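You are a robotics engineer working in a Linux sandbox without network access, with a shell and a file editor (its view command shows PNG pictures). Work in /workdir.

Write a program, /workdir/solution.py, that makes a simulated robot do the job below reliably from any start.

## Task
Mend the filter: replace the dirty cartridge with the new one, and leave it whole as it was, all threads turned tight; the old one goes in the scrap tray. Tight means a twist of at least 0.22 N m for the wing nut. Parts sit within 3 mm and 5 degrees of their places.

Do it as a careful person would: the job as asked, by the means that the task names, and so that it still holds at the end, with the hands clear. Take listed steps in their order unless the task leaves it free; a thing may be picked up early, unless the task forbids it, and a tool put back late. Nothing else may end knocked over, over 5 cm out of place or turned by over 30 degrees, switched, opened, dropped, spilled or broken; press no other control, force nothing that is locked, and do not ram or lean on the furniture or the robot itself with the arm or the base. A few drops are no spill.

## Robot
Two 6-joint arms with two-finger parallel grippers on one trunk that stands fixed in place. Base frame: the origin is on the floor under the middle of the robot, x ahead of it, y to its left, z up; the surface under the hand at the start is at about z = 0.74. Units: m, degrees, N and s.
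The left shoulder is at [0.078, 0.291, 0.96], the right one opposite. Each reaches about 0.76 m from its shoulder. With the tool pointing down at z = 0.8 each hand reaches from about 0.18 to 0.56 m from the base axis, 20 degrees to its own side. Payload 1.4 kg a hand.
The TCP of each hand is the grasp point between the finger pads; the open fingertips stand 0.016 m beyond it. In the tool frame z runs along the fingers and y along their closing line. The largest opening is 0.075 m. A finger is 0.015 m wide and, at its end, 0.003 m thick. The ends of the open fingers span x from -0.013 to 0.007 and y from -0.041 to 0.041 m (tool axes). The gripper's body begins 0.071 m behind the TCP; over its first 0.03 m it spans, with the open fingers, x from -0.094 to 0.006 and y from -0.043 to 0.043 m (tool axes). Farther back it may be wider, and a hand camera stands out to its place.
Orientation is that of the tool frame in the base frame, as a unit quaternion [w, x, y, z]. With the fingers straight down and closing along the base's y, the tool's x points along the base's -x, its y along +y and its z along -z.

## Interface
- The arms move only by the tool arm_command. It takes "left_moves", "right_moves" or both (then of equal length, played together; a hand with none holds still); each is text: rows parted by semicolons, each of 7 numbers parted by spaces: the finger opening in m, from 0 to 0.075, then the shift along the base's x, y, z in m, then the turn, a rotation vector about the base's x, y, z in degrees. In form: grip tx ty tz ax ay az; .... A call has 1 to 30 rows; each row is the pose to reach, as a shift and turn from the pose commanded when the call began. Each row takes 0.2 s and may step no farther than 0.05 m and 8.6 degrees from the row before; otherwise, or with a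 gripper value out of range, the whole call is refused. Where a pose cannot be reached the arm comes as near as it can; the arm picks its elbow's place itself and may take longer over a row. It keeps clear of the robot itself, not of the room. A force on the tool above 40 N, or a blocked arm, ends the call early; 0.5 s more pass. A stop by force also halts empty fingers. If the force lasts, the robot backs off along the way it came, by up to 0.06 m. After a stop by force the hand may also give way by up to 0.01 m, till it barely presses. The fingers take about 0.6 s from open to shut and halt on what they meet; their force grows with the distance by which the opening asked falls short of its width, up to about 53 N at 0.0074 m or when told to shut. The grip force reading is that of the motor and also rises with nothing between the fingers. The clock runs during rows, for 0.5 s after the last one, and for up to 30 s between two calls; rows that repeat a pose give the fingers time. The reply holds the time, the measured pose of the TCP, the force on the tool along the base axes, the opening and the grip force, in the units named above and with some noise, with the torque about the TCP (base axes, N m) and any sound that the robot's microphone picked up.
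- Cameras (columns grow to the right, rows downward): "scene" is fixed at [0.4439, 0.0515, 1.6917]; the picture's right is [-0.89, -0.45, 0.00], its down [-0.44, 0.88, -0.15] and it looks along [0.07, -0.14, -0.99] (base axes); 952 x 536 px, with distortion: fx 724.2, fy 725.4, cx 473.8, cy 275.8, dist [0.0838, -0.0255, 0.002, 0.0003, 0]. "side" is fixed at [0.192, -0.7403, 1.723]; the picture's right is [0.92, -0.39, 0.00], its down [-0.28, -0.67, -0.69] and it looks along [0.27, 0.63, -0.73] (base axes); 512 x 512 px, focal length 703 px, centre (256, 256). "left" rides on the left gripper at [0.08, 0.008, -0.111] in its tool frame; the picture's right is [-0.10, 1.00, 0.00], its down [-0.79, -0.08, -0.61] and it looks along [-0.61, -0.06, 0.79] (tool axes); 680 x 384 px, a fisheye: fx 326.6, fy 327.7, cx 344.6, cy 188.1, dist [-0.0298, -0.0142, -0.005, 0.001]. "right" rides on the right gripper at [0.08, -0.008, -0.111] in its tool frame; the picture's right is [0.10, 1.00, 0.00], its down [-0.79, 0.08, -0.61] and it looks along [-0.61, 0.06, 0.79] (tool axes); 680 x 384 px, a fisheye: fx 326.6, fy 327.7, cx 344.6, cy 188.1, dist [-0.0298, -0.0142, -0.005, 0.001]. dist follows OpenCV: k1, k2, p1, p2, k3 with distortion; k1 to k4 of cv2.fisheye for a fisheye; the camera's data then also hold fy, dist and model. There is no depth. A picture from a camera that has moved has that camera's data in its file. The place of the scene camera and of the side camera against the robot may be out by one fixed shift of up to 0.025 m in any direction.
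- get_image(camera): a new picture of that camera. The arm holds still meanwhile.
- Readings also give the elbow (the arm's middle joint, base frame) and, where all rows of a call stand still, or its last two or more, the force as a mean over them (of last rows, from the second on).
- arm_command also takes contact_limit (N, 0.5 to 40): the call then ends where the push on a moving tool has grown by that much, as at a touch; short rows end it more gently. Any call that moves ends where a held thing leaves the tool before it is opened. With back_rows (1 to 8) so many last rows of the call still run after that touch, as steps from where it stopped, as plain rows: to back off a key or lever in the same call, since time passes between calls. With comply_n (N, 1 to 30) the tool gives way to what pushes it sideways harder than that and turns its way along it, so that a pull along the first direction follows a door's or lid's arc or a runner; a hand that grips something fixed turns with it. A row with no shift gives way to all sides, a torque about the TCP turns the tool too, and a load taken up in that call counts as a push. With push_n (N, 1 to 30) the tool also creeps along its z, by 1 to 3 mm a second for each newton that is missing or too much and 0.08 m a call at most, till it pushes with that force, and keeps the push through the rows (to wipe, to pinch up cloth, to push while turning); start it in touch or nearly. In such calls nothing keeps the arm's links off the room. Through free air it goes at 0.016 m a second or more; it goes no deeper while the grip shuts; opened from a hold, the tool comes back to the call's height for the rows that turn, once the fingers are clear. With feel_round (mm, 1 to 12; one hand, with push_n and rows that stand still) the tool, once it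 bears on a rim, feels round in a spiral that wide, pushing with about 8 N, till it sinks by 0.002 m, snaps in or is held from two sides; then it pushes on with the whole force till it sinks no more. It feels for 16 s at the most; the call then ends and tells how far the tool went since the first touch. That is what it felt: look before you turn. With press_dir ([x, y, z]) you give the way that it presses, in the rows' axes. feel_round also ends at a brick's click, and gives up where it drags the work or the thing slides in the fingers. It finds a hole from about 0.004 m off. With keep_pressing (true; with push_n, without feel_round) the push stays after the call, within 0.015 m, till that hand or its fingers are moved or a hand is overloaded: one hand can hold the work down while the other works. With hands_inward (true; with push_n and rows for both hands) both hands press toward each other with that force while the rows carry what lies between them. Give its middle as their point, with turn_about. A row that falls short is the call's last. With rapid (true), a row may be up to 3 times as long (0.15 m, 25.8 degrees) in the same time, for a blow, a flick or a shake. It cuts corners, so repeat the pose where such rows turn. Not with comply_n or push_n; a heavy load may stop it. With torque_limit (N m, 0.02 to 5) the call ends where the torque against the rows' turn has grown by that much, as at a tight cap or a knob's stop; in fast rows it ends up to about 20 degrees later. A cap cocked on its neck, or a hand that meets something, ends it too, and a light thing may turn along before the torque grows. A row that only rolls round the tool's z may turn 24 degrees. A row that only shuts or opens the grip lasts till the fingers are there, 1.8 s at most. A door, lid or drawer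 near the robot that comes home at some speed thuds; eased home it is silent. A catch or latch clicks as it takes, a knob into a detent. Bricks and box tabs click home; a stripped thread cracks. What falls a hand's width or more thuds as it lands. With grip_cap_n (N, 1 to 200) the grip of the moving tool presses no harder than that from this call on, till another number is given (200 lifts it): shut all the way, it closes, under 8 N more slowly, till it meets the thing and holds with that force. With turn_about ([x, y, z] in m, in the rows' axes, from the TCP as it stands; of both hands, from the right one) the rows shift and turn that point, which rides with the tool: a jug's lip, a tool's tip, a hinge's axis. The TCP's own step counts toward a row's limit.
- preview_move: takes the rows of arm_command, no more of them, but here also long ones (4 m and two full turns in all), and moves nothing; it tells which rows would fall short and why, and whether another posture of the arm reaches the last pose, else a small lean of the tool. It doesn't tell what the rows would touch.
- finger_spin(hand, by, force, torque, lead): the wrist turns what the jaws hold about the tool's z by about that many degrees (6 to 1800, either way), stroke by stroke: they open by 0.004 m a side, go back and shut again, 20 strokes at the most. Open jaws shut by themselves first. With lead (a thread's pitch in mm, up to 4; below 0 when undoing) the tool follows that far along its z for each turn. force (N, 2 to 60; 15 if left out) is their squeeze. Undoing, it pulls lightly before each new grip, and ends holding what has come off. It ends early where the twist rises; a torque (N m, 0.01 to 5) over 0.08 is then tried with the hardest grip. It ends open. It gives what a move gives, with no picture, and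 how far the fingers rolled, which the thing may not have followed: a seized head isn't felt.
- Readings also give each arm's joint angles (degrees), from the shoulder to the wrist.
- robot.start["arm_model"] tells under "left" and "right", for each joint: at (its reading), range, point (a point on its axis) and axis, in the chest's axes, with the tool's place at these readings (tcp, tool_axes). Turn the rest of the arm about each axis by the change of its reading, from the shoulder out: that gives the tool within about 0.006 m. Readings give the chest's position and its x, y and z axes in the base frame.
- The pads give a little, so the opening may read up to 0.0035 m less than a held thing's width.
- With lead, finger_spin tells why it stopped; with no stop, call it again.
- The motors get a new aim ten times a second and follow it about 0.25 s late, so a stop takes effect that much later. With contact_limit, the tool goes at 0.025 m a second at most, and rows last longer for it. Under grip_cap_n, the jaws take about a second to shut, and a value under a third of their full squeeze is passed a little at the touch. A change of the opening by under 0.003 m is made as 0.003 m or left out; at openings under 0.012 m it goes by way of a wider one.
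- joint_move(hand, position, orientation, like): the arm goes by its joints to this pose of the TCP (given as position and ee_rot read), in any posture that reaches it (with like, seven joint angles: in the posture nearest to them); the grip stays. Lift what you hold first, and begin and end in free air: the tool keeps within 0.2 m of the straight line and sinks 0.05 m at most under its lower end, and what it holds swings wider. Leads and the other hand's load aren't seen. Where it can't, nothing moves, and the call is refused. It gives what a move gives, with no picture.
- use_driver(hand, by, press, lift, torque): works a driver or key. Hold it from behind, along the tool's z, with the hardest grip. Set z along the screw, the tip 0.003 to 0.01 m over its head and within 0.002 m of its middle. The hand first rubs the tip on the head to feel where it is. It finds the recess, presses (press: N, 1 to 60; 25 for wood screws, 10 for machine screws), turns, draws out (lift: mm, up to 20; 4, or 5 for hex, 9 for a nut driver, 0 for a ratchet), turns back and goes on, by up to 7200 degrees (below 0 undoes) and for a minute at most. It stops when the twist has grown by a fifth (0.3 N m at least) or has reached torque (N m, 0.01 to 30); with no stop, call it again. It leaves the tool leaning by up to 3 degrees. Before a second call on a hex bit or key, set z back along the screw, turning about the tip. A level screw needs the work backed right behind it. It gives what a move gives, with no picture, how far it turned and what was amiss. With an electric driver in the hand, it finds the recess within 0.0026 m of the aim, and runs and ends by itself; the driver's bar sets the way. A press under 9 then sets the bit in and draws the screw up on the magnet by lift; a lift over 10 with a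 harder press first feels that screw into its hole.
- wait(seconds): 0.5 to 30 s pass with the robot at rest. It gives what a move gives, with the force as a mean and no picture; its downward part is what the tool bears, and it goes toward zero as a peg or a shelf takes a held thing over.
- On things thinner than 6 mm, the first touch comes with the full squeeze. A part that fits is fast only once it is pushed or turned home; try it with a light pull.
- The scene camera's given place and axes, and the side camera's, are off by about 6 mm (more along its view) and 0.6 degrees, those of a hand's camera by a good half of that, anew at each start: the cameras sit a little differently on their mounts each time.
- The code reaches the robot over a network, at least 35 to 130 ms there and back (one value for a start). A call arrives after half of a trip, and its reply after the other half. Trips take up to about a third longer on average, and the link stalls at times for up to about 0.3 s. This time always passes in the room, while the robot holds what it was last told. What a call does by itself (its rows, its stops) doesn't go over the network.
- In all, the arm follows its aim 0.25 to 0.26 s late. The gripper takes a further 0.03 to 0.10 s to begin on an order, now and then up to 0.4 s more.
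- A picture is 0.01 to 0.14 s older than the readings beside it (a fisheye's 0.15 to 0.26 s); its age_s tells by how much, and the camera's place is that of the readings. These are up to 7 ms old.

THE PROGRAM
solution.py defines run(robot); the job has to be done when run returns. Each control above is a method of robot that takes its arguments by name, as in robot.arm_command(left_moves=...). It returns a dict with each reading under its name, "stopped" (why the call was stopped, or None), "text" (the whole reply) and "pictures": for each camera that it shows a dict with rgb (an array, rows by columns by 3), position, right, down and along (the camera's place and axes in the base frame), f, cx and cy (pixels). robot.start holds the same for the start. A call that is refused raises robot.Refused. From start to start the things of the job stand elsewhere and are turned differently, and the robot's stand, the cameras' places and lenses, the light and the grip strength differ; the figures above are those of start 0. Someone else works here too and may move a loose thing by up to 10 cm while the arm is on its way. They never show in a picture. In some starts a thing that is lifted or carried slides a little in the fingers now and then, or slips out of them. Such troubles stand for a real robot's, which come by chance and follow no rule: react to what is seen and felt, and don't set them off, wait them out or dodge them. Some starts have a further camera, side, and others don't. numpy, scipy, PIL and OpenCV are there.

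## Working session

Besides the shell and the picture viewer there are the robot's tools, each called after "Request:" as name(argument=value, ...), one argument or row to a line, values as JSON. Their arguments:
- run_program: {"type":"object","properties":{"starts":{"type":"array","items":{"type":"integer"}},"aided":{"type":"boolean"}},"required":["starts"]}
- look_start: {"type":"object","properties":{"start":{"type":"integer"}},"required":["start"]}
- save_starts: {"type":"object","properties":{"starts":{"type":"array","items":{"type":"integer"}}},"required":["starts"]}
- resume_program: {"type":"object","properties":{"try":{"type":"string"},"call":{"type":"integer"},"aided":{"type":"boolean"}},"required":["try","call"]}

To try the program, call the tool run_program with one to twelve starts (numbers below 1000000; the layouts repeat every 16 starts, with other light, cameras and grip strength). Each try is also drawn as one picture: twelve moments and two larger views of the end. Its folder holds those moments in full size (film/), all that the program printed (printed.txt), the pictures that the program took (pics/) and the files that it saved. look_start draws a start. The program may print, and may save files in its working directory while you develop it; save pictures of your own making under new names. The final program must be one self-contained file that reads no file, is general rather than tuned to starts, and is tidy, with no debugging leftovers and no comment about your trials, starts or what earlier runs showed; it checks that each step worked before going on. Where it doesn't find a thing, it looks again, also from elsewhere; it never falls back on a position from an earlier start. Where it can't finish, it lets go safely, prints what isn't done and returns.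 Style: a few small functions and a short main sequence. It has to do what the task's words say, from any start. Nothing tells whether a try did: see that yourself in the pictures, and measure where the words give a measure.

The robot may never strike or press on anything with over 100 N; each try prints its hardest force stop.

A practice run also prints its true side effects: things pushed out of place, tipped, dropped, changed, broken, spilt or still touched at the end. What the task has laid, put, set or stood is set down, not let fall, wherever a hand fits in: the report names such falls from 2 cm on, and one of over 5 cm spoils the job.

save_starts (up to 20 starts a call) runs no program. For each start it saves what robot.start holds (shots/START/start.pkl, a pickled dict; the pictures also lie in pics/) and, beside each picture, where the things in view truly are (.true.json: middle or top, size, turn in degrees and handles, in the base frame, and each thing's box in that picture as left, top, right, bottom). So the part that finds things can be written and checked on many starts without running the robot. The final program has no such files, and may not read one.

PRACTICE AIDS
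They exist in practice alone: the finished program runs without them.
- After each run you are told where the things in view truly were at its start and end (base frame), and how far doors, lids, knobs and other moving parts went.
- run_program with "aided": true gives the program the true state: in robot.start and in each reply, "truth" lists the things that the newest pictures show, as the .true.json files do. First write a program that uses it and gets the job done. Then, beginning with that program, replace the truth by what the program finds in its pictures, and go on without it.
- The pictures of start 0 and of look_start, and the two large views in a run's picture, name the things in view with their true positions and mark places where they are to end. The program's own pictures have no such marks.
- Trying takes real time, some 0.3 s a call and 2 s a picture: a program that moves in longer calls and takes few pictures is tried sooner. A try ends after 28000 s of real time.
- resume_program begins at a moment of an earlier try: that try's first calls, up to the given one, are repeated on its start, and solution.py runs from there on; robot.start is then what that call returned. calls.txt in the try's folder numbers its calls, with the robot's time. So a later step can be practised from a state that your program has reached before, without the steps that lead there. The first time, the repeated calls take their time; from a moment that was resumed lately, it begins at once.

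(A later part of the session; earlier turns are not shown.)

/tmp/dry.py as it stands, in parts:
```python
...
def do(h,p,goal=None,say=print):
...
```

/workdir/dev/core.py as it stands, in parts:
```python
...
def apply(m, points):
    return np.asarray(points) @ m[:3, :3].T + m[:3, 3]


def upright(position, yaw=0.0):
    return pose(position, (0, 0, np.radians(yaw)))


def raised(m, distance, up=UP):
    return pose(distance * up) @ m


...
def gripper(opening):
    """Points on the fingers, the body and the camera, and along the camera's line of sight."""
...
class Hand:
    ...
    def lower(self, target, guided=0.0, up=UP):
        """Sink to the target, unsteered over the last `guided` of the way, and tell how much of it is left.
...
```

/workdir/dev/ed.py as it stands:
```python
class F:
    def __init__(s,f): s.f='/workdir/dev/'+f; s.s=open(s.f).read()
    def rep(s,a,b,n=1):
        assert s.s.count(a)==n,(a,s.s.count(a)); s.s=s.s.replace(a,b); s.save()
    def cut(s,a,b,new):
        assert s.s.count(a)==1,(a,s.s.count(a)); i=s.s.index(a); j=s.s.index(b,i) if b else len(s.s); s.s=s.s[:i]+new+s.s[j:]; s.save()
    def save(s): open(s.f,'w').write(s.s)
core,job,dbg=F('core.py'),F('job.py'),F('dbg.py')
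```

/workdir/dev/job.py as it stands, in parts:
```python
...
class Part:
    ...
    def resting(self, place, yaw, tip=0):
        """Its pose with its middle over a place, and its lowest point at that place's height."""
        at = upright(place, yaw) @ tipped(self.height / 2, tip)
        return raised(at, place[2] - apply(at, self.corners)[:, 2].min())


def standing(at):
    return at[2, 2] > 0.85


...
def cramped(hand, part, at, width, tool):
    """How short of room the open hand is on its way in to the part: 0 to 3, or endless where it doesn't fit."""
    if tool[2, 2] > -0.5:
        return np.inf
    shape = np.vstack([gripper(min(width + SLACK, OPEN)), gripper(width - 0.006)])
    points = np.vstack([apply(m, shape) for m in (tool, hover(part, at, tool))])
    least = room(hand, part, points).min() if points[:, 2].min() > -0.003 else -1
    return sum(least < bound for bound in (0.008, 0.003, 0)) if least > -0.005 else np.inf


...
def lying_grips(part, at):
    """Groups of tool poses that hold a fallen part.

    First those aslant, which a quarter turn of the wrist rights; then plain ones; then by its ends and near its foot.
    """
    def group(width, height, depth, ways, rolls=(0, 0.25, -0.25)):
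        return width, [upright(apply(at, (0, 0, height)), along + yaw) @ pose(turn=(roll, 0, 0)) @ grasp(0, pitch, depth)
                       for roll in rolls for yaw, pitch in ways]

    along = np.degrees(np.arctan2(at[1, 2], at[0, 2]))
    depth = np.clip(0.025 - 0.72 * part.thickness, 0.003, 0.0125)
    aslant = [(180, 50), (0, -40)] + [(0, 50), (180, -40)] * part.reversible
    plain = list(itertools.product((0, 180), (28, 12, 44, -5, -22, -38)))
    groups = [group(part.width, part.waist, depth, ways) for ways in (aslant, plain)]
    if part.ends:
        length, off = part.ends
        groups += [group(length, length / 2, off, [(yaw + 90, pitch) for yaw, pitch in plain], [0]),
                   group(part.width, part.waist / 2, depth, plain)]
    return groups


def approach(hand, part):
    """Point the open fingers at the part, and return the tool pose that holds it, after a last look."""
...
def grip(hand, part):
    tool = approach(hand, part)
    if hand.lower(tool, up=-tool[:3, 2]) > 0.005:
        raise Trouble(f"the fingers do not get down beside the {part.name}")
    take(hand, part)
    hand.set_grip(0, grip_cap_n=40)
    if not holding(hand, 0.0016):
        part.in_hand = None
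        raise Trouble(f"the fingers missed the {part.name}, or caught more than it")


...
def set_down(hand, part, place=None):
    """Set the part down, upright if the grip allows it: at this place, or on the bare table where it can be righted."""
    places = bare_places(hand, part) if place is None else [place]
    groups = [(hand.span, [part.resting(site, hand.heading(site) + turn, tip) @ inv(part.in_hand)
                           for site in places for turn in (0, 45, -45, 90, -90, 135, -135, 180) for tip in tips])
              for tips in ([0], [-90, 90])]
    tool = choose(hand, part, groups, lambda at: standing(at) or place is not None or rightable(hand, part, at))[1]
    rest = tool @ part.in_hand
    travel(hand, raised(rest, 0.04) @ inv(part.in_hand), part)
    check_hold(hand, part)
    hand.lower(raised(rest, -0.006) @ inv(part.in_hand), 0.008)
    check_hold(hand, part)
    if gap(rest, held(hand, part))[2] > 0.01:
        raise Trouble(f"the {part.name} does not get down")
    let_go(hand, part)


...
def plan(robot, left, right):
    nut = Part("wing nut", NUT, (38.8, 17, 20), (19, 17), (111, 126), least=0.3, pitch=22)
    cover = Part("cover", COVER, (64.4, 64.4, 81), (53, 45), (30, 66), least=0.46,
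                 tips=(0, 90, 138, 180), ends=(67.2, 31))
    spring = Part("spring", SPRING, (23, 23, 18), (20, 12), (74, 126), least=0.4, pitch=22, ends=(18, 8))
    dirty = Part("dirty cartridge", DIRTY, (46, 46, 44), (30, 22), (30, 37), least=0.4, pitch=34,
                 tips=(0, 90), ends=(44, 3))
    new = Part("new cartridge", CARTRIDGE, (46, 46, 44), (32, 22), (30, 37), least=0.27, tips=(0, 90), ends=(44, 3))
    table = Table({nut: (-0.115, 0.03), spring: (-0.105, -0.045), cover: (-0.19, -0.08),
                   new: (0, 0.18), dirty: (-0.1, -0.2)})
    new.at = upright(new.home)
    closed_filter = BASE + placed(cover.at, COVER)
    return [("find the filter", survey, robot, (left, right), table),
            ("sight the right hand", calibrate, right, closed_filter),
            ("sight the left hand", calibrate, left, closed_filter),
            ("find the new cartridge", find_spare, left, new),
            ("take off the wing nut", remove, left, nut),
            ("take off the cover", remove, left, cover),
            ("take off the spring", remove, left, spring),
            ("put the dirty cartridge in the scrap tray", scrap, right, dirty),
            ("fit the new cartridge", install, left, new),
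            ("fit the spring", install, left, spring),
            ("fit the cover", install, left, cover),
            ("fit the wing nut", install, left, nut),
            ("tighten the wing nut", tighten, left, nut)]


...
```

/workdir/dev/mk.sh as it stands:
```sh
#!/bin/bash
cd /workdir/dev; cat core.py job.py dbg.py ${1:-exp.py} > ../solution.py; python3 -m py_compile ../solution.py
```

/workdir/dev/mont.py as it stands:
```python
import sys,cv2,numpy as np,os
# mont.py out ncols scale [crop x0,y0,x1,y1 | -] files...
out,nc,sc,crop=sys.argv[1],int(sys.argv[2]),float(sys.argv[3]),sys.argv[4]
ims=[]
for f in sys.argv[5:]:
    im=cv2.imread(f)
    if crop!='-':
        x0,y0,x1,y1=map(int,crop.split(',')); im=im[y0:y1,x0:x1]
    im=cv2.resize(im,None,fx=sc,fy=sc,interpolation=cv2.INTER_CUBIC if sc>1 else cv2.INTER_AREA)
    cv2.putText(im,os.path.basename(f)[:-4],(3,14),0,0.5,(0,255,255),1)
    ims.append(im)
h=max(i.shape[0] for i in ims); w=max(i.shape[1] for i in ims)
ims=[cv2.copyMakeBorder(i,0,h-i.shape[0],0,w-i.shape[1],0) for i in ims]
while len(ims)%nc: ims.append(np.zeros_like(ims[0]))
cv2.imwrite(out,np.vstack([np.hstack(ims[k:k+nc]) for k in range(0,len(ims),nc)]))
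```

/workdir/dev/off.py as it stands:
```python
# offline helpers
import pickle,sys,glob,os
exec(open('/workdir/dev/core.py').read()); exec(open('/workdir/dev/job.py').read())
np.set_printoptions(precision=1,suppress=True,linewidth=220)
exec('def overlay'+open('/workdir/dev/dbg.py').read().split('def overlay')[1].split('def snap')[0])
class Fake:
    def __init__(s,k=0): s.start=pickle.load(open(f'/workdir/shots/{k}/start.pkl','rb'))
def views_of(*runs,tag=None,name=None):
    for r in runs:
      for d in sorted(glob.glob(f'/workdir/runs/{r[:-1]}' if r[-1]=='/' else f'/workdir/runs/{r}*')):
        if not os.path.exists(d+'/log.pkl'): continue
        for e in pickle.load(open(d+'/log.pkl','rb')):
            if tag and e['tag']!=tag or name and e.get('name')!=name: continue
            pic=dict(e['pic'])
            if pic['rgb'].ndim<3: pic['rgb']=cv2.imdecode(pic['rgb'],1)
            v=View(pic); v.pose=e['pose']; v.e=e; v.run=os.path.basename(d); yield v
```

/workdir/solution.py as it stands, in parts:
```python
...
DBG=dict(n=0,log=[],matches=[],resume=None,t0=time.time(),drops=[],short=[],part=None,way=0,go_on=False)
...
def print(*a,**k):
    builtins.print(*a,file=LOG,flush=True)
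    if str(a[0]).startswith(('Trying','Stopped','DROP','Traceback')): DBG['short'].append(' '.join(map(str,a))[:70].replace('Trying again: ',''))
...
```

```bash
cd /workdir/runs; awk '/^STEP 10/,0' 021_start66/log.txt | grep -v -e preview -e "None share" -e "robot's body" | cut -c1-190 | sed -n 5,50p; python3 /workdir/dev/mont.py /tmp/m.png 2 0.55 - 021_start64/d3707* 021_start64/d3714* $(ls 021_start66/d11[89]*wing* | head -2)
```

```text
  [776] chose [(0, 0)] at [-163.9  -26.5   53.7] y-h -0 pitch 28 roll -0 w 64 room 16
  [781] spot cover [-160.6  -29.7   -0.8] yaw -11 tilt 0.3 share [0.63] marks 0.49 true [-161.0, -30.0, 40.0, -158.0, 0] err [ 0.2  0.4 -0.3] 
  [805] hold cover [-165.3  -25.4    9.8] yaw -44 tilt 1.0 share [0.51, 0.51] marks 0.36 true [-164.0, -26.0, 51.0, -158.0, 1] err [-0.8  0.1 -0.7] moved [ 0.8  0.4 -1.3 -0.1  0.2 -0.1] open
DROP cover [-81. -12. 100.]
Trying again: the held thing left the tool.
  [878] spot cover [-332.3  298.6   30.1] yaw -2 tilt 90.4 share [0.62, 0.34, 0.23, 0.21] marks 0.64 true [-292.0, 295.0, 33.0, -92.0, 90] err [ 0.2  2.2 -3.2] 
  [879] chose [(0, 1)] at [-287.6  297.1   34. ] y-h -17 pitch -40 roll 0 w 64 room 10
  [883] spot cover [-335.   297.3   32.9] yaw -2 tilt 89.6 share [0.56, 0.55, 0.27, 0.13] marks 0.31 true [-292.0, 295.0, 33.0, -92.0, 90] err [-2.5  0.8  0.1] 
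  [910] hold cover [-331.9  298.5   42. ] yaw -2 tilt 89.6 share [0.46, 0.46] marks 0.00 true [-289.0, 295.0, 41.0, -93.0, 89] err [-2.4  1.8  1.2] moved [ 0.2 -0.3 -0.7 -0.1  1.2 -0.1] open
  [911] chose [(0, 2)] at [-189.4  -76.    45.1] y-h -46 pitch 51 roll -0 w 64 room 16
     via [[-287, 297, 200], [-241, 113, 200], [-241, 113, 198], [-222, 41, 198], [-222, 41, 114], [-189, -76, 114], [-189, -76, 85]] dz [-3.5 -0.4 -0.2 -3.6  0.2 -0.7  0.8]
  [920] hold cover [-187.6  -81.4   36.5] yaw -97 tilt 3.2 share [0.46, 0.46] marks 0.09 true [-186.0, -81.0, 76.0, 165.0, 3] err [-1.   1.8  0.9] moved [-0.5  0.   3.8 -0.2 -3.2 -0.1] open 
  [935] hold cover [-191.   -80.4    0.6] yaw -98 tilt 1.0 share [0.48, 0.48] marks 0.11 true [-190.0, -82.0, 41.0, 164.0, 1] err [-1.2  2.3  0.1] moved [-0.2 -0.1 -0.   0.  -0.5 -0.2] open 
  [943] let go cover at [-190.3  -81.     1.4] tilt 1.3
  [947] spot cover [-190.5  -81.1    1. ] yaw -101 tilt 1.3 share [0.59, 0.55, 0.43, 0.34] marks 0.59 true [-190.0, -82.0, 40.0, 164.0, 0] err [-0.8  1.9  1.5] 
  [948] chose [(0, 0)] at [-193.3  -76.6   55.2] y-h -0 pitch 29 roll -1 w 64 room 42
  [952] spot cover [-190.1  -81.3   -0.2] yaw -102 tilt 1.4 share [0.58] marks 0.51 true [-190.0, -82.0, 40.0, 164.0, 0] err [-0.6  1.5  0.3] 
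  [977] hold cover [-196.8  -73.2    4.9] yaw -53 tilt 1.7 share [0.6, 0.59] marks 0.50 true [-195.0, -75.0, 46.0, 164.0, 2] err [-1.1  0.7 -0.7] moved [ 1.2 -0.2  0.3 -0.2  1.4  0. ] open 6
     # 980 arm_command ['stopped in row 7 (left hand): the held thing left the tool; the commanded pose is now the measured one']
Trying again: stopped in row 7 (left hand): the held thing left the tool; the commanded pose is now the measured one.
  [986] spot cover [-71.8 -26.2  30. ] yaw -160 tilt 89.9 share [0.63, 0.63, 0.39, 0.37] marks 0.55 true [-112.0, -39.0, 33.0, 110.0, 90] err [ 2.  -0.7 -3. ] 
  [987] chose [(0, 1)] at [-113.9  -41.1   34.3] y-h -119 pitch -40 roll 0 w 64 room 9
  [992] spot cover [-73.3 -24.3  31.4] yaw -161 tilt 89.8 share [0.6] marks 0.34 true [-112.0, -39.0, 33.0, 110.0, 90] err [ 0.5  1.2 -1.4] 
  [1019] hold cover [-74.4 -21.5  44.7] yaw -161 tilt 90.4 share [0.54, 0.54] marks 0.26 true [-112.0, -36.0, 44.0, 110.0, 90] err [-0.7  1.2  0.4] moved [ 1.4 -1.5 -0.6  0.   1.  -0.2] open
  [1020] chose [(0, 2)] at [-189.7  -78.5   45.5] y-h -45 pitch 51 roll 0 w 64 room 18
     via [[-117, -37, 115], [-156, -55, 115], [-156, -55, 114], [-190, -78, 114], [-190, -78, 85]] dz [-3.6 -2.4 -2.   1.5  3.1]
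  [1027] hold cover [-189.1  -76.3   41.4] yaw -96 tilt 0.6 share [0.47, 0.47] marks 0.09 true [-188.0, -76.0, 83.0, -113.0, 1] err [-0.9 -0.7 -1.1] moved [-0.2 -0.2  0.7 -0.1  0.1 -0.1] ope
  [1046] hold cover [-188.5  -80.4   -1.5] yaw -97 tilt 0.5 share [0.46, 0.46] marks 0.10 true [-188.0, -80.0, 40.0, -114.0, 0] err [-0.9 -0.4 -1. ] moved [ 0.3 -0.  -0.5 -0.   0.7 -0.1] ope
  [1054] let go cover at [-187.3  -80.7   -0.9] tilt 0.6
  [1058] spot cover [-187.6  -80.1   -1.2] yaw -100 tilt 0.7 share [0.59] marks 0.59 true [-187.0, -80.0, 40.0, -114.0, 0] err [-1.1  0.1 -0.7] 
  [1059] chose [(0, 0)] at [-190.7  -76.6   53. ] y-h 0 pitch 29 roll 0 w 64 room 46
  [1063] spot cover [-187.4  -80.1   -1.8] yaw -100 tilt 0.8 share [0.63] marks 0.52 true [-187.0, -80.0, 40.0, -114.0, 0] err [-0.9  0.1 -1.3] 
  [1087] hold cover [-192.6  -73.6    7.3] yaw -52 tilt 1.5 share [0.59, 0.59] marks 0.51 true [-191.0, -75.0, 49.0, -114.0, 2] err [-1.3  0.3 -1.2] moved [ 0.7  0.3 -0.4 -0.1  0.6 -0.2] ope
     via [[-195, -72, 114], [-76, -26, 114], [-76, -26, 198], [-4, 2, 198], [-4, 2, 200]] dz [-0.9 -1.7 -1.8  0.1 -2. ]
  [1094] hold cover [ -3.6  -1.7 142.8] yaw -30 tilt 0.2 share [0.56, 0.56] marks 0.13 true [-3.0, -2.0, 185.0, -92.0, 0] err [-0.5  0.4 -1.7] moved [-0.1 -0.   0.4 -0.1  0.  -0.1] open 64.5
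  [1112] hold cover [ 0.9  1.  87.2] yaw -29 tilt 0.6 share [0.58, 0.58] marks 0.22 true [1.0, -0.0, 128.0, -92.0, 0] err [-0.5  1.2 -0.3] moved [ 0.   0.  -0.2 -0.  -0.4 -0.1] open 64.5 F[-
  [1129] hold cover [ 1.9 -0.6 61.3] yaw -29 tilt 0.3 share [0.56, 0.56] marks 0.29 true [2.0, -1.0, 102.0, -92.0, 0] err [-0.3  0.4 -0.2] moved [-0.   0.1  0.  -0.1  0.2 -0. ] open 64.5 F[ 
  [1132] hold cover [ 0.4  0.4 69.8] yaw -29 tilt 0.3 share [0.55, 0.55] marks 0.27 true [1.0, -0.0, 111.0, -92.0, 0] err [-0.5  0.2 -0.7] moved [ 0.1 -0.   0.  -0.1  0.3 -0.1] open 64.5 F[-
  [1141] hold cover [ 1.  -0.4 60.1] yaw -29 tilt 0.3 share [0.56, 0.56] marks 0.30 true [1.0, -1.0, 101.0, -92.0, 0] err [-0.1  0.7 -0.4] moved [ 0.  -0.  -0.   0.  -0.1 -0.1] open 64.5 F[ 
  [1144] hold cover [ 1.   0.  69.6] yaw -29 tilt 0.1 share [0.53, 0.53] marks 0.26 true [1.0, -1.0, 111.0, -92.0, 0] err [ 0.   1.  -0.9] moved [-0.  -0.   0.1 -0.1  0.1 -0.1] open 64.5 F[ 
  [1158] hold cover [ 0.5  0.3 44.5] yaw -29 tilt 0.2 share [0.58, 0.58] marks 0.31 true [1.0, -0.0, 85.0, -92.0, 0] err [-0.4  0.2 -0. ] moved [ 0.2  0.  -0.3 -0.1  0.3 -0.1] open 64.5 F[-0
  [1162] hold cover [-0.3  1.1 54.3] yaw -29 tilt 0.1 share [0.57, 0.57] marks 0.30 true [-1.0, -0.0, 95.0, -92.0, 0] err [ 0.6  1.1 -0.2] moved [-0.1  0.   0.  -0.1 -0.2  0. ] open 64.5 F[-
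  [1172] hold cover [ 0.9  0.2 29.5] yaw -29 tilt 0.5 share [0.55, 0.55] marks 0.34 true [0.0, -0.0, 70.0, -92.0, 0] err [ 0.6  0.4 -0. ] moved [-0.2  0.   0.2 -0.  -0.4 -0.1] open 64.5 F[0.
  [1180] let go cover at [ 0.4  0.5 30.5] tilt 0.2
  [1184] spot cover [ 0.1  0.5 29.8] yaw -28 tilt 0.6 share [0.59] marks 0.47 true [0.0, -0.0, 70.0, -92.0, 0] err [-0.2  0.8  0.3] 
STEP 11 fit the wing nut call 1184 t 1185
```

View /tmp/m.png

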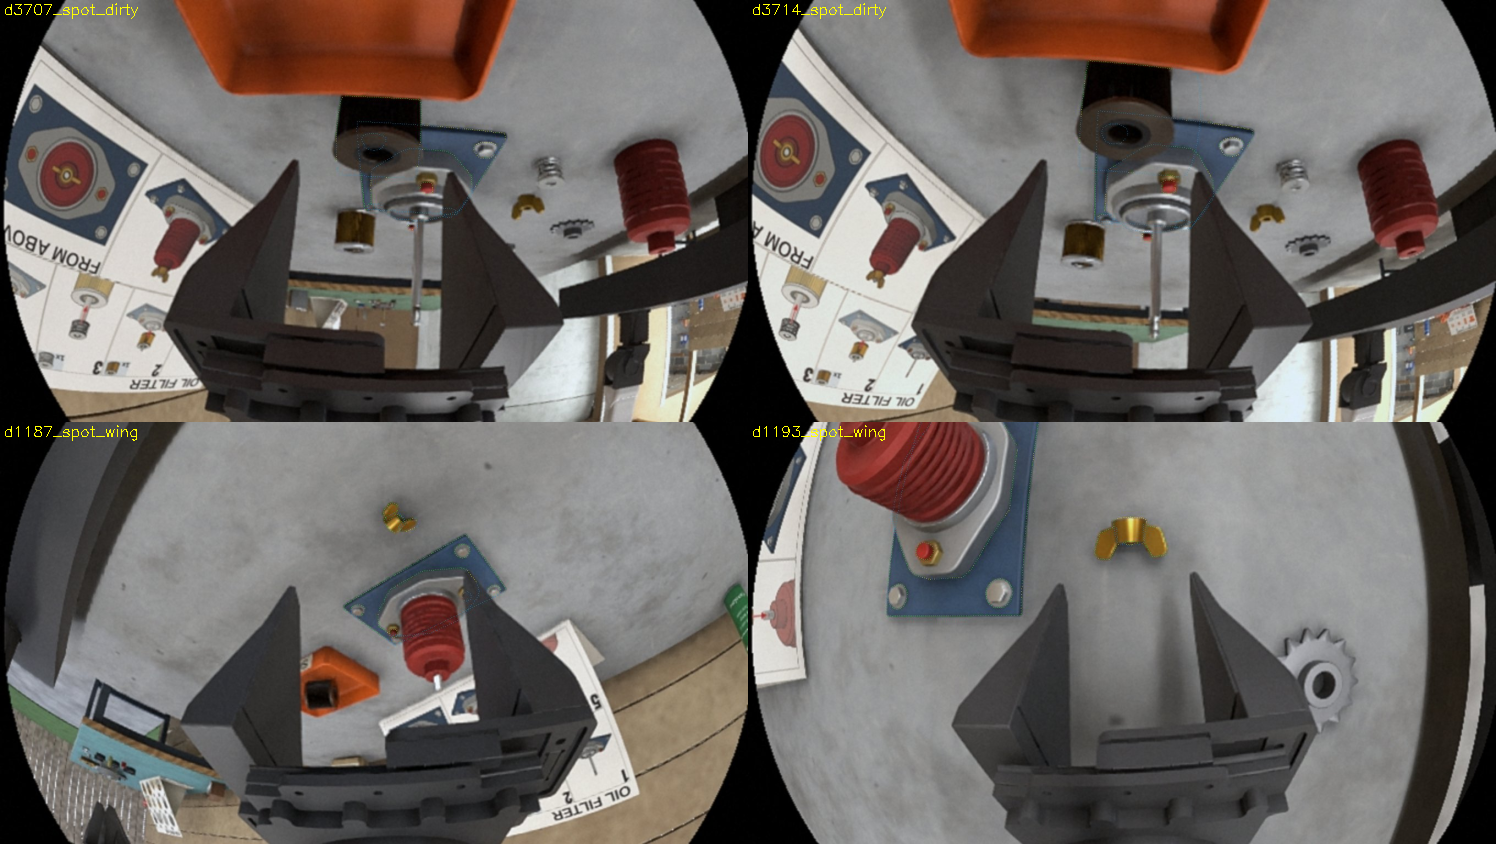

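```bash
cd /workdir/runs; awk '/^STEP 11/,0' 021_start66/log.txt | grep -v -e preview -e "None share" -e "robot's body" | cut -c1-200 | sed -n 1,32p
```

```text
STEP 11 fit the wing nut call 1184 t 1185
  [1187] spot wing nut [-112.3   34.9    8.7] yaw 95 tilt 90.2 share [0.44, 0.23, 0.21, 0.13] marks 0.53 true [-113.0, 43.0, 8.0, -179.0, 101] err [-0.1  1.9  0.7] 
  [1188] chose [(0, 1)] at [-114.3   58.8   19.1] y-h 125 pitch -40 roll 0 w 39 room 14
  [1193] spot wing nut [-112.3   33.5    8.6] yaw 90 tilt 95.6 share [0.41] marks 0.44 true [-113.0, 43.0, 8.0, -179.0, 101] err [ 0.4  0.4 -0.4] 
Trying again: the fingers do not get down beside the wing nut.
  [1206] spot wing nut [-112.3   34.1    8.1] yaw 92 tilt 95.3 share [0.43] marks 0.51 true [-113.0, 43.0, 8.0, -179.0, 101] err [ 0.2  1.  -0.8] 
  [1207] chose [(0, 0)] at [-113.7   61.5   13.5] y-h -57 pitch 50 roll 0 w 39 room 6
  [1211] spot wing nut [-113.2   32.1    8.6] yaw 90 tilt 99.1 share [0.46] marks 0.40 true [-113.0, 43.0, 8.0, -179.0, 101] err [-0.6 -1.  -1. ] 
Trying again: the fingers do not get down beside the wing nut.
  [1234] spot wing nut [-111.9   32.7    7.6] yaw 88 tilt 101.6 share [0.47] marks 0.50 true [-113.0, 43.0, 8.0, -179.0, 101] err [ 0.9 -0.5 -2.4] 
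  [1235] chose [(1, 3)] at [-112.3   49.    16.8] y-h 123 pitch -5 roll 0 w 39 room 18
  [1240] spot wing nut [-111.6   34.5    8.3] yaw 90 tilt 100.8 share [0.56] marks 0.39 true [-113.0, 43.0, 8.0, -179.0, 101] err [ 1.   1.3 -1.6] 
  [1256] hold wing nut [-113.6   35.3   20.8] yaw 92 tilt 101.6 share [0.27, 0.26] marks 0.30 true [-115.0, 45.0, 19.0, 178.0, 101] err [ 1.   0.1 -0.2] moved [ 2.1 -1.4 -0.3  0.8  1.2  0.7] open 38.3
  [1260] chose [(1, 9)] at [-118.2   25.6   21.9] y-h -88 pitch 8 roll 1 w 39 room 25
     via [[-114, 53, 84], [-120, 41, 84], [-120, 41, 84], [-118, 26, 84], [-118, 26, 62]] dz [-6.7 -1.8 -1.1  2.5  2.5]
  [1266] hold wing nut [-106.1   37.3   52.8] yaw -126 tilt 89.4 share [0.26, 0.25] marks 0.13 true [-113.0, 28.0, 51.0, -36.0, 89] err [1.1 1.2 1.9] moved [ 0.2  0.4 -0.3  0.  -0.2  1.6] open 38.3 F[
  [1284] hold wing nut [-111.    41.3    9. ] yaw -125 tilt 90.1 share [0.27, 0.24] marks 0.17 true [-118.0, 30.0, 9.0, -35.0, 90] err [ 1.3  3.1 -0. ] moved [ 0.  -0.  -0.3  0.2  0.1  1. ] open 38.1 
  [1289] let go wing nut at [-110.3   40.4    9.3] tilt 90.1
  [1293] spot wing nut [-112.2   36.7    9. ] yaw -124 tilt 90.9 share [0.42, 0.35, 0.21, 0.21] marks 0.51 true [-116.0, 27.0, 8.0, -38.0, 101] err [-1.8  1.4  0.9] 
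  [1294] chose [(0, 1)] at [-125.6   16.9   19.2] y-h -88 pitch -40 roll 0 w 39 room 33
  [1298] spot wing nut [-109.6   35.6    7.9] yaw -130 tilt 92.1 share [0.44] marks 0.48 true [-116.0, 27.0, 8.0, -38.0, 101] err [-0.1  1.  -0.5] 
Trying again: the fingers do not get down beside the wing nut.
  [1315] spot wing nut [-110.3   35.5    7.7] yaw -125 tilt 94.7 share [0.42] marks 0.49 true [-116.0, 27.0, 8.0, -38.0, 101] err [-0.2  0.5 -1.1] 
  [1316] chose [(1, 0)] at [-116.1   27.6   16.7] y-h -93 pitch 28 roll 0 w 39 room 16
  [1320] spot wing nut [-110.    32.7    5.3] yaw -129 tilt 97.6 share [0.49] marks 0.25 true [-116.0, 27.0, 8.0, -38.0, 101] err [-0.4 -1.8 -4.1] 
     # 1339 arm_command ['stopped in row 2 (left hand): the held thing left the tool; the commanded pose is now the measured one']
Trying again: the wing nut is not in the fingers.
  [1345] spot wing nut [-135.2   15.8    8.8] yaw -30 tilt 89.8 share [0.58, 0.46, 0.36, 0.31] marks 0.48 true [-126.0, 11.0, 8.0, 62.0, 101] err [-0.5 -0.2  0.8] 
  [1346] chose [(1, 0)] at [-126.7   10.8   19.2] y-h 6 pitch 28 roll 0 w 39 room 27
  [1350] spot wing nut [-134.1   15.2    7.1] yaw -28 tilt 92.6 share [0.39, 0.35, 0.21, 0.13] marks 0.46 true [-126.0, 11.0, 8.0, 62.0, 101] err [ 0.7 -0.4 -1.3] 
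  [1367] hold wing nut [-133.3   14.2   12.8] yaw -30 tilt 92.8 share [0.29, 0.27] marks 0.41 true [-127.0, 10.0, 18.0, 58.0, 102] err [ 2.3 -0.8 -5.7] moved [1.7 0.2 2.1 0.1 0.5 2.4] open 38.5 F[ 2.3
  [1377] chose [(1, 25)] at [-129.2   41.3   26.2] y-h -88 pitch 28 roll -1 w 39 room 30
```

```bash
cd /workdir/dev; python3 - <<'E'
exec(open('/workdir/dev/ed.py').read())
job.rep('''    tool = approach(hand, part)
    if hand.lower(tool, up=-tool[:3, 2]) > 0.005:
''','''    """Go in along the fingers and shut them; close to the table, the last of the way is straight down."""
    tool = approach(hand, part)
    spare = max(0.008 - apply(tool, gripper(hand.grip))[:, 2].min(), 0)
    if hand.lower(raised(tool, spare), up=-tool[:3, 2]) > 0.005 or spare and hand.lower(tool) > 0.006:
''')
job.rep("if points[:, 2].min() > -0.003 else -1","if points[:, 2].min() > -0.005 else -1")
job.rep('''(19, 17), (111, 126), least=0.3, pitch=22)''','''(19, 15), (111, 126), least=0.3, pitch=22, tips=(0, 101, 180))''')
job.rep('''              for tips in ([0], [-90, 90])]''','''              for tips in ([0], [-part.tips[1], part.tips[1]])]''')
E
cat > exp_small.py <<'E'
def _setup():
    rng=DBG['rng']; ds=[]
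    for name,step in [('wing nut',4),('spring',6),('spring',9),('wing nut',11)]:
        if rng.random()<0.6:
            w=rng.uniform(0.06,0.25) if step<7 else rng.uniform(0.03,0.22)
            ds.append((name,step,lambda way,at,w=w: way>w and at[2,3]>0.008 and not (np.linalg.norm(at[:2,3])<0.006 and at[2,3]<0.13)))
    DBG['drops']=ds; print('drops',[d[:2] for d in ds])
DBG['setup']=_setup
E
cat > /tmp/dry3.py <<'E'
__name__='x'; exec(open('/tmp/dry.py').read())
P['cover'].at=upright(P['cover'].home)
for k,o in (('wing','spring'),('spring','wing')):
  c=P[k]; P[o].at=upright(P[o].home)
  for xy in ((-0.11,0.04),(-0.08,-0.12),(-0.03,0.12)):
    res=[]
    for yaw in range(0,360,45):
        c.at=c.resting((*xy,0),yaw,c.tips[1]); out=''
        for i in range(3):
            try: do(L,c,say=lambda *a:0); out+='U' if standing(c.at) else 'l'
            except Trouble as t: out+='X'; break
            if standing(c.at): break
        res.append(out)
    print(k,xy,res)
E
python3 /tmp/dry3.py; ./mk.sh exp_small.py
```

```text
wing (-0.11, 0.04) ['lll', 'lll', 'lll', 'lU', 'U', 'lll', 'lll', 'lll']
wing (-0.08, -0.12) ['lll', 'lll', 'lU', 'lU', 'lU', 'lll', 'lll', 'lll']
wing (-0.03, 0.12) ['lll', 'lll', 'U', 'U', 'U', 'lll', 'lll', 'lll']
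spring (-0.11, 0.04) ['X', 'X', 'X', 'X', 'X', 'X', 'X', 'X']
spring (-0.08, -0.12) ['lU', 'lU', 'lU', 'lU', 'lU', 'U', 'lU', 'lU']
spring (-0.03, 0.12) ['lU', 'lU', 'U', 'U', 'U', 'lU', 'lU', 'lU']
```

```bash
cd /workdir/dev; python3 - <<'E'
exec(open('/workdir/dev/ed.py').read())
job.rep('''    aslant = [(180, 50), (0, -40)] + [(0, 50), (180, -40)] * part.reversible
''','''    droop = np.clip(-30 * at[2, 2], 0, 6)
    aslant = [(180, 50 + droop), (0, -40 - droop)] + [(0, 50), (180, -40)] * part.reversible
''')
E
python3 /tmp/dry3.py; ./mk.sh exp_small.py
```

```text
wing (-0.11, 0.04) ['lU', 'lU', 'U', 'lU', 'lU', 'lU', 'lU', 'lU']
wing (-0.08, -0.12) ['lU', 'lU', 'lU', 'lU', 'lU', 'lU', 'lU', 'lU']
wing (-0.03, 0.12) ['lU', 'lU', 'U', 'lU', 'lU', 'lU', 'lU', 'lU']
spring (-0.11, 0.04) ['X', 'X', 'X', 'X', 'X', 'X', 'X', 'X']
spring (-0.08, -0.12) ['lU', 'lU', 'lU', 'lU', 'lU', 'U', 'lU', 'lU']
spring (-0.03, 0.12) ['lU', 'lU', 'U', 'U', 'U', 'lU', 'lU', 'lU']
```

Request:
run_program(
  starts=[64,68,69,70,71,72,73,74,75,76],
  aided=true,
)

```text
start 64: the program ran to its end; ended at 1568 s after 1278 calls; force stops 0; side effects: none; picture: runs/022_start64/film.png
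truly, at the start (base frame, m): new cartridge middle [0.562, 0.168, 0.762], turned -121.0 degrees; finned filter cover middle [0.5, 0.05, 0.81], turned -90.0 degrees; wing nut middle [0.5, 0.05, 0.861], turned -90.0 degrees; scrap top [0.55, -0.18, 0.744], turned -90.0 degrees; front sprocket middle [0.28, 0.17, 0.748], turned -78.0 degrees; smallest silver gear middle [0.34, 0.29, 0.749], turned -94.0 degrees; scrap tray middle [0.55, -0.18, 0.756], turned -90.0 degrees
truly, at the end (base frame, m): new cartridge middle [0.562, 0.168, 0.762], turned -121.0 degrees; filter spring middle [0.415, -0.085, 0.752], turned -48.0 degrees; finned filter cover middle [0.313, -0.031, 0.78], turned -113.0 degrees; wing nut middle [0.388, 0.08, 0.75], turned -80.0 degrees; dirty cartridge middle [0.499, 0.05, 0.792], turned -90.0 degrees; scrap top [0.55, -0.18, 0.744], turned -90.0 degrees; smallest silver gear middle [0.34, 0.29, 0.749], turned -94.0 degrees; front sprocket middle [0.28, 0.17, 0.748], turned -78.0 degrees; scrap tray middle [0.55, -0.18, 0.756], turned -90.0 degrees
18 notes; last: ['Stopped: the spring did not get to its place. Not done: take off the s'] END 1278 t 1009

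start 68: the program ran to its end; ended at 2127 s after 4092 calls; force stops 0; side effects: none; picture: runs/022_start68/film.png
truly, at the start (base frame, m): new cartridge middle [0.549, 0.234, 0.762], turned -82.0 degrees; finned filter cover middle [0.5, 0.05, 0.81], turned -90.0 degrees; wing nut middle [0.5, 0.05, 0.861], turned -90.0 degrees; scrap top [0.55, -0.18, 0.744], turned -90.0 degrees; scrap tray middle [0.55, -0.18, 0.756], turned -90.0 degrees; front sprocket middle [0.28, 0.17, 0.748], turned -78.0 degrees; smallest silver gear middle [0.34, 0.29, 0.749], turned -94.0 degrees
truly, at the end (base frame, m): new cartridge middle [0.549, 0.234, 0.762], turned -82.0 degrees; finned filter cover middle [0.5, 0.05, 0.81], turned -90.0 degrees; wing nut middle [0.332, 0.062, 0.748], turned -49.0 degrees; scrap top [0.55, -0.18, 0.744], turned -90.0 degrees; smallest silver gear middle [0.34, 0.29, 0.749], turned -94.0 degrees; front sprocket middle [0.28, 0.17, 0.748], turned -78.0 degrees; scrap tray middle [0.55, -0.18, 0.756], turned -90.0 degrees
14 notes; last: ['Stopped: the wing nut did not get to its place. Not done: take off the'] END 4092 t 1630

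start 69: the program ran to its end; ended at 2153 s after 1820 calls; force stops 7, the hardest at 40 N; side effects: none; picture: runs/022_start69/film.png
truly, at the start (base frame, m): new cartridge middle [0.454, 0.205, 0.762], turned -119.0 degrees; finned filter cover middle [0.5, 0.05, 0.81], turned -90.0 degrees; wing nut middle [0.5, 0.05, 0.861], turned -90.0 degrees; scrap top [0.55, -0.18, 0.744], turned -90.0 degrees; front sprocket middle [0.28, 0.17, 0.748], turned -78.0 degrees; smallest silver gear middle [0.34, 0.29, 0.749], turned -94.0 degrees; scrap tray middle [0.55, -0.18, 0.756], turned -90.0 degrees
truly, at the end (base frame, m): new cartridge middle [0.5, 0.05, 0.792], turned -136.0 degrees; filter spring middle [0.392, -0.092, 0.752], turned -52.0 degrees; finned filter cover middle [0.298, 0.062, 0.78], turned -115.0 degrees; wing nut middle [0.385, 0.08, 0.75], turned -81.0 degrees; dirty cartridge middle [0.553, -0.176, 0.766], turned -114.0 degrees; scrap top [0.55, -0.18, 0.744], turned -90.0 degrees; smallest silver gear middle [0.34, 0.29, 0.749], turned -94.0 degrees; front sprocket middle [0.28, 0.17, 0.748], turned -78.0 degrees; scrap tray middle [0.55, -0.18, 0.756], turned -90.0 degrees
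40 notes; last: ['Stopped: the spring did not get to its place. Not done: fit the spring'] END 1820 t 1372

start 70: the program ran to its end; ended at 2107 s after 1505 calls; force stops 0; side effects: none; picture: runs/022_start70/film.png
truly, at the start (base frame, m): new cartridge middle [0.488, 0.235, 0.762], turned -104.0 degrees; finned filter cover middle [0.5, 0.05, 0.81], turned -90.0 degrees; wing nut middle [0.5, 0.05, 0.861], turned -90.0 degrees; scrap top [0.55, -0.18, 0.744], turned -90.0 degrees; front sprocket middle [0.28, 0.17, 0.748], turned -78.0 degrees; smallest silver gear middle [0.34, 0.29, 0.749], turned -94.0 degrees; scrap tray middle [0.55, -0.18, 0.756], turned -90.0 degrees
truly, at the end (base frame, m): new cartridge middle [0.5, 0.05, 0.792], turned -128.0 degrees; finned filter cover middle [0.5, 0.05, 0.81], turned -94.0 degrees; wing nut middle [0.5, 0.05, 0.861], turned -91.0 degrees; dirty cartridge middle [0.551, -0.179, 0.766], turned -115.0 degrees; scrap top [0.55, -0.18, 0.744], turned -90.0 degrees; smallest silver gear middle [0.34, 0.29, 0.749], turned -94.0 degrees; front sprocket middle [0.28, 0.17, 0.748], turned -78.0 degrees; scrap tray middle [0.55, -0.18, 0.756], turned -90.0 degrees
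22 notes; last: ['the held thing left the tool.'] END 1505 t 1274

start 71: the program ran to its end; ended at 1773 s after 1259 calls; force stops 0; side effects: none; picture: runs/022_start71/film.png
truly, at the start (base frame, m): new cartridge middle [0.532, 0.247, 0.762], turned -103.0 degrees; finned filter cover middle [0.5, 0.05, 0.81], turned -90.0 degrees; wing nut middle [0.5, 0.05, 0.861], turned -90.0 degrees; scrap top [0.55, -0.18, 0.744], turned -90.0 degrees; front sprocket middle [0.28, 0.17, 0.748], turned -78.0 degrees; smallest silver gear middle [0.34, 0.29, 0.749], turned -94.0 degrees; scrap tray middle [0.55, -0.18, 0.756], turned -90.0 degrees
truly, at the end (base frame, m): new cartridge middle [0.5, 0.05, 0.792], turned -127.0 degrees; finned filter cover middle [0.5, 0.05, 0.81], turned -90.0 degrees; wing nut middle [0.5, 0.05, 0.861], turned -91.0 degrees; dirty cartridge middle [0.554, -0.176, 0.766], turned -115.0 degrees; scrap top [0.55, -0.18, 0.744], turned -90.0 degrees; smallest silver gear middle [0.34, 0.29, 0.749], turned -94.0 degrees; front sprocket middle [0.28, 0.17, 0.748], turned -78.0 degrees; scrap tray middle [0.55, -0.18, 0.756], turned -90.0 degrees
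6 notes; last: ['the fingers missed the wing nut, or caught more than it.'] END 1259 t 1031

start 72: the program ran to its end; ended at 1463 s after 1031 calls; force stops 5, the hardest at 52 N; side effects: of spring on the floor; picture: runs/022_start72/film.png
truly, at the start (base frame, m): new cartridge middle [0.53, 0.274, 0.762], turned -89.0 degrees; finned filter cover middle [0.5, 0.05, 0.81], turned -90.0 degrees; wing nut middle [0.5, 0.05, 0.861], turned -90.0 degrees; scrap top [0.55, -0.18, 0.744], turned -90.0 degrees; front sprocket middle [0.28, 0.17, 0.748], turned -78.0 degrees; smallest silver gear middle [0.34, 0.29, 0.749], turned -94.0 degrees; scrap tray middle [0.55, -0.18, 0.756], turned -90.0 degrees
truly, at the end (base frame, m): new cartridge middle [0.5, 0.05, 0.792], turned -111.0 degrees; finned filter cover middle [0.31, -0.03, 0.78], turned -115.0 degrees; wing nut middle [0.386, 0.081, 0.75], turned -78.0 degrees; dirty cartridge middle [0.555, -0.176, 0.766], turned -114.0 degrees; scrap top [0.55, -0.18, 0.744], turned -90.0 degrees; smallest silver gear middle [0.34, 0.29, 0.749], turned -94.0 degrees; front sprocket middle [0.28, 0.17, 0.748], turned -78.0 degrees; scrap tray middle [0.55, -0.18, 0.756], turned -90.0 degrees
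27 notes; last: ['Stopped: the spring did not get to its place. Not done: fit the spring'] END 1031 t 973

start 73: the program ran to its end; ended at 914 s after 593 calls; force stops 0; side effects: of spring on the floor; picture: runs/022_start73/film.png
truly, at the start (base frame, m): new cartridge middle [0.554, 0.199, 0.762], turned -117.0 degrees; finned filter cover middle [0.5, 0.05, 0.81], turned -90.0 degrees; wing nut middle [0.5, 0.05, 0.861], turned -90.0 degrees; scrap top [0.55, -0.18, 0.744], turned -90.0 degrees; scrap tray middle [0.55, -0.18, 0.756], turned -90.0 degrees; front sprocket middle [0.28, 0.17, 0.748], turned -78.0 degrees; smallest silver gear middle [0.34, 0.29, 0.749], turned -94.0 degrees
truly, at the end (base frame, m): new cartridge middle [0.556, 0.193, 0.762], turned -115.0 degrees; finned filter cover middle [0.311, -0.031, 0.78], turned -113.0 degrees; wing nut middle [0.386, 0.08, 0.75], turned -126.0 degrees; dirty cartridge middle [0.5, 0.05, 0.792], turned -90.0 degrees; scrap top [0.55, -0.18, 0.744], turned -90.0 degrees; smallest silver gear middle [0.34, 0.29, 0.749], turned -94.0 degrees; front sprocket middle [0.28, 0.17, 0.748], turned -78.0 degrees; scrap tray middle [0.55, -0.18, 0.756], turned -90.0 degrees
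23 notes; last: ['Stopped: the spring did not get to its place. Not done: take off the s'] END 593 t 737

start 74: the program ran to its end; ended at 712 s after 397 calls; force stops 0; side effects: none; picture: runs/022_start74/film.png
truly, at the start (base frame, m): new cartridge middle [0.521, 0.294, 0.762], turned -125.0 degrees; finned filter cover middle [0.5, 0.05, 0.81], turned -90.0 degrees; wing nut middle [0.5, 0.05, 0.861], turned -90.0 degrees; scrap top [0.55, -0.18, 0.744], turned -90.0 degrees; scrap tray middle [0.55, -0.18, 0.756], turned -90.0 degrees; front sprocket middle [0.28, 0.17, 0.748], turned -78.0 degrees; smallest silver gear middle [0.34, 0.29, 0.749], turned -94.0 degrees
truly, at the end (base frame, m): new cartridge middle [0.521, 0.294, 0.762], turned -125.0 degrees; finned filter cover middle [0.5, 0.05, 0.81], turned -95.0 degrees; wing nut middle [0.537, 0.006, 0.757], turned 69.0 degrees; scrap top [0.55, -0.18, 0.744], turned -90.0 degrees; smallest silver gear middle [0.34, 0.29, 0.749], turned -94.0 degrees; front sprocket middle [0.28, 0.17, 0.748], turned -78.0 degrees; scrap tray middle [0.55, -0.18, 0.756], turned -90.0 degrees
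22 notes; last: ['Stopped: the wing nut did not get to its place. Not done: take off the'] END 397 t 519

start 75: the program ran to its end; ended at 1416 s after 1031 calls; force stops 0; side effects: none; picture: runs/022_start75/film.png
truly, at the start (base frame, m): new cartridge middle [0.564, 0.205, 0.762], turned -88.0 degrees; finned filter cover middle [0.5, 0.05, 0.81], turned -90.0 degrees; wing nut middle [0.5, 0.05, 0.861], turned -90.0 degrees; scrap top [0.55, -0.18, 0.744], turned -90.0 degrees; front sprocket middle [0.28, 0.17, 0.748], turned -78.0 degrees; smallest silver gear middle [0.34, 0.29, 0.749], turned -94.0 degrees; scrap tray middle [0.55, -0.18, 0.756], turned -90.0 degrees
truly, at the end (base frame, m): new cartridge middle [0.564, 0.205, 0.762], turned -88.0 degrees; filter spring middle [0.379, -0.095, 0.749], turned 58.0 degrees; finned filter cover middle [0.312, -0.032, 0.78], turned -117.0 degrees; wing nut middle [0.386, 0.079, 0.75], turned -124.0 degrees; dirty cartridge middle [0.5, 0.05, 0.792], turned -115.0 degrees; scrap top [0.55, -0.18, 0.744], turned -90.0 degrees; smallest silver gear middle [0.34, 0.29, 0.749], turned -94.0 degrees; front sprocket middle [0.28, 0.17, 0.748], turned -78.0 degrees; scrap tray middle [0.55, -0.18, 0.756], turned -90.0 degrees
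20 notes; last: ['Stopped: the spring did not get to its place. Not done: take off the s'] END 1031 t 849

start 76: the program ran to its end; ended at 1498 s after 1055 calls; force stops 0; side effects: none; picture: runs/022_start76/film.png
truly, at the start (base frame, m): new cartridge middle [0.507, 0.231, 0.762], turned -53.0 degrees; finned filter cover middle [0.5, 0.05, 0.81], turned -90.0 degrees; wing nut middle [0.5, 0.05, 0.861], turned -90.0 degrees; scrap top [0.55, -0.18, 0.744], turned -90.0 degrees; scrap tray middle [0.55, -0.18, 0.756], turned -90.0 degrees; front sprocket middle [0.28, 0.17, 0.748], turned -78.0 degrees; smallest silver gear middle [0.34, 0.29, 0.749], turned -94.0 degrees
truly, at the end (base frame, m): new cartridge middle [0.5, 0.05, 0.792], turned -75.0 degrees; finned filter cover middle [0.501, 0.05, 0.81], turned -89.0 degrees; wing nut middle [0.5, 0.05, 0.861], turned -92.0 degrees; dirty cartridge middle [0.554, -0.176, 0.766], turned -116.0 degrees; scrap top [0.55, -0.18, 0.744], turned -90.0 degrees; smallest silver gear middle [0.34, 0.29, 0.749], turned -94.0 degrees; front sprocket middle [0.28, 0.17, 0.748], turned -78.0 degrees; scrap tray middle [0.55, -0.18, 0.756], turned -90.0 degrees
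2 notes; last: ['the held thing left the tool.'] END 1055 t 877
```

```bash
cd /workdir/runs; python3 - <<'E'
import glob,re,collections
seen={}
for f in sorted(glob.glob('0[012]*_start*/log.txt')):
    run=f.split('/')[0]; step=None; L=open(f).read().split('\n'); out=[]
    if int(run[:3])<12: continue
    for i,l in enumerate(L):
        if l.startswith('STEP'): step=int(l.split()[1])
        if l.startswith('Trying again') and ('left the tool' in l or 'not in the fingers' in l) and not any(x.startswith('DROP') for x in L[max(0,i-4):i]):
            out.append((step,'left' if 'left the' in l else 'notin'))
    seen.setdefault(int(run.split('start')[1]),[]).append((run[:3],step,out))
for k,v in sorted(seen.items()):
    if any(o for _,_,o in v): print(k,v)
print(len(seen))
E
```

```text
20 [('016', 10, [(3, 'left')])]
23 [('016', 11, [(7, 'notin'), (9, 'left')])]
24 [('016', 11, [(3, 'notin'), (9, 'left'), (9, 'left'), (11, 'left')])]
30 [('018', 12, [(8, 'left')])]
37 [('018', 12, [(5, 'notin')])]
43 [('019', 7, []), ('021', 12, [(7, 'left')])]
44 [('019', 12, [(7, 'left'), (8, 'left')])]
46 [('019', 12, [(10, 'left')])]
62 [('020', 7, []), ('021', 12, [(7, 'notin')])]
64 [('021', 12, [(6, 'notin')]), ('022', 6, [])]
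66 [('021', 11, [(10, 'left'), (11, 'notin')])]
71 [('022', 12, [(4, 'notin')])]
62
```

```bash
cd /workdir/runs; for d in 022_start*; do echo "== $d"; grep -E "^(DROP|Trying|Stopped)" $d/log.txt | cut -c1-90 | sed 's/Trying again: //; s/; the commanded.*//' | uniq -c | sed 's/^ *//' | head -11; done
```

```text
== 022_start64
1 DROP wing nut [-75.  20. 142.]
1 the held thing left the tool.
1 DROP spring [-61. -27.  58.]
1 the held thing left the tool.
1 the fingers missed the spring, or caught more than it.
5 the fingers do not get down beside the spring.
1 Trying the other hand: the spring did not get to its place.
1 the spring is no longer where it was.
1 the left hand does not reach [-0.1 -0.1  0. ].
1 the fingers do not get down beside the spring.
1 the left hand fell short.
== 022_start68
1 DROP wing nut [-86.  25.  62.]
1 the held thing left the tool.
2 the fingers do not get down beside the wing nut.
1 the left hand has no room for the wing nut.
2 the fingers do not get down beside the wing nut.
1 Trying the other hand: the wing nut did not get to its place.
1 the fingers do not get down beside the wing nut.
1 the left hand has no room for the wing nut.
3 the fingers do not get down beside the wing nut.
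1 Stopped: the wing nut did not get to its place. Not done: take off the wing nut; take off 
== 022_start69
1 DROP wing nut [-77.  23.  98.]
1 the held thing left the tool.
1 DROP spring [-61. -26.  79.]
1 the held thing left the tool.
2 the fingers do not get down beside the spring.
1 the spring is no longer where it was.
1 the spring does not get down.
1 Trying the other hand: the spring did not get to its place.
1 the fingers do not get down beside the spring.
1 DROP spring [-21.  -9. 141.]
1 the held thing left the tool.
== 022_start70
1 DROP wing nut [-77.  22. 118.]
1 the held thing left the tool.
1 DROP spring [ -2.   0. 141.]
1 the spring is not in the fingers.
9 the left hand has no room for the spring.
1 Trying the other hand: the spring did not get to its place.
1 the right hand has no room for the spring.
1 the fingers missed the spring, or caught more than it.
1 the spring is no longer where it was.
1 the left hand has no room for the spring.
2 the fingers missed the spring, or caught more than it.
== 022_start71
1 DROP wing nut [-44.  12. 140.]
1 the held thing left the tool.
1 the fingers do not get down beside the wing nut.
1 the wing nut is not in the fingers.
1 the fingers do not get down beside the wing nut.
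1 the fingers missed the wing nut, or caught more than it.
== 022_start72
1 DROP wing nut [-78.  21.  58.]
1 the held thing left the tool.
1 DROP spring [-59. -25. 142.]
1 the held thing left the tool.
1 DROP spring [-37. -16. 139.]
1 the held thing left the tool.
1 stopped in row 4 (left hand): the force on the tool passed its limit at 44 N
1 the fingers missed the spring, or caught more than it.
2 the left hand has no room for the spring.
1 the fingers missed the spring, or caught more than it.
3 the spring is no longer where it was.
== 022_start73
1 DROP spring [-62. -26. 142.]
1 the held thing left the tool.
2 the left hand has no room for the spring.
1 the spring is no longer where it was.
2 the fingers missed the spring, or caught more than it.
4 the left hand has no room for the spring.
1 Trying the other hand: the spring did not get to its place.
10 the right hand has no room for the spring.
1 Stopped: the spring did not get to its place. Not done: take off the spring; put the dirty
== 022_start74
1 the wing nut is not to be seen on the stud.
9 the left hand has no room for the wing nut.
1 Trying the other hand: the wing nut did not get to its place.
10 the right hand has no room for the wing nut.
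1 Stopped: the wing nut did not get to its place. Not done: take off the wing nut; take off 
== 022_start75
1 DROP spring [-58. -25.  58.]
1 the held thing left the tool.
4 the fingers missed the spring, or caught more than it.
1 the fingers do not get down beside the spring.
1 the fingers missed the spring, or caught more than it.
1 the fingers do not get down beside the spring.
1 the left hand has no room for the spring.
1 the fingers missed the spring, or caught more than it.
1 Trying the other hand: the spring did not get to its place.
1 the spring is no longer where it was.
1 the fingers do not get down beside the spring.
== 022_start76
1 DROP spring [-62. -26. 142.]
1 the held thing left the tool.
```

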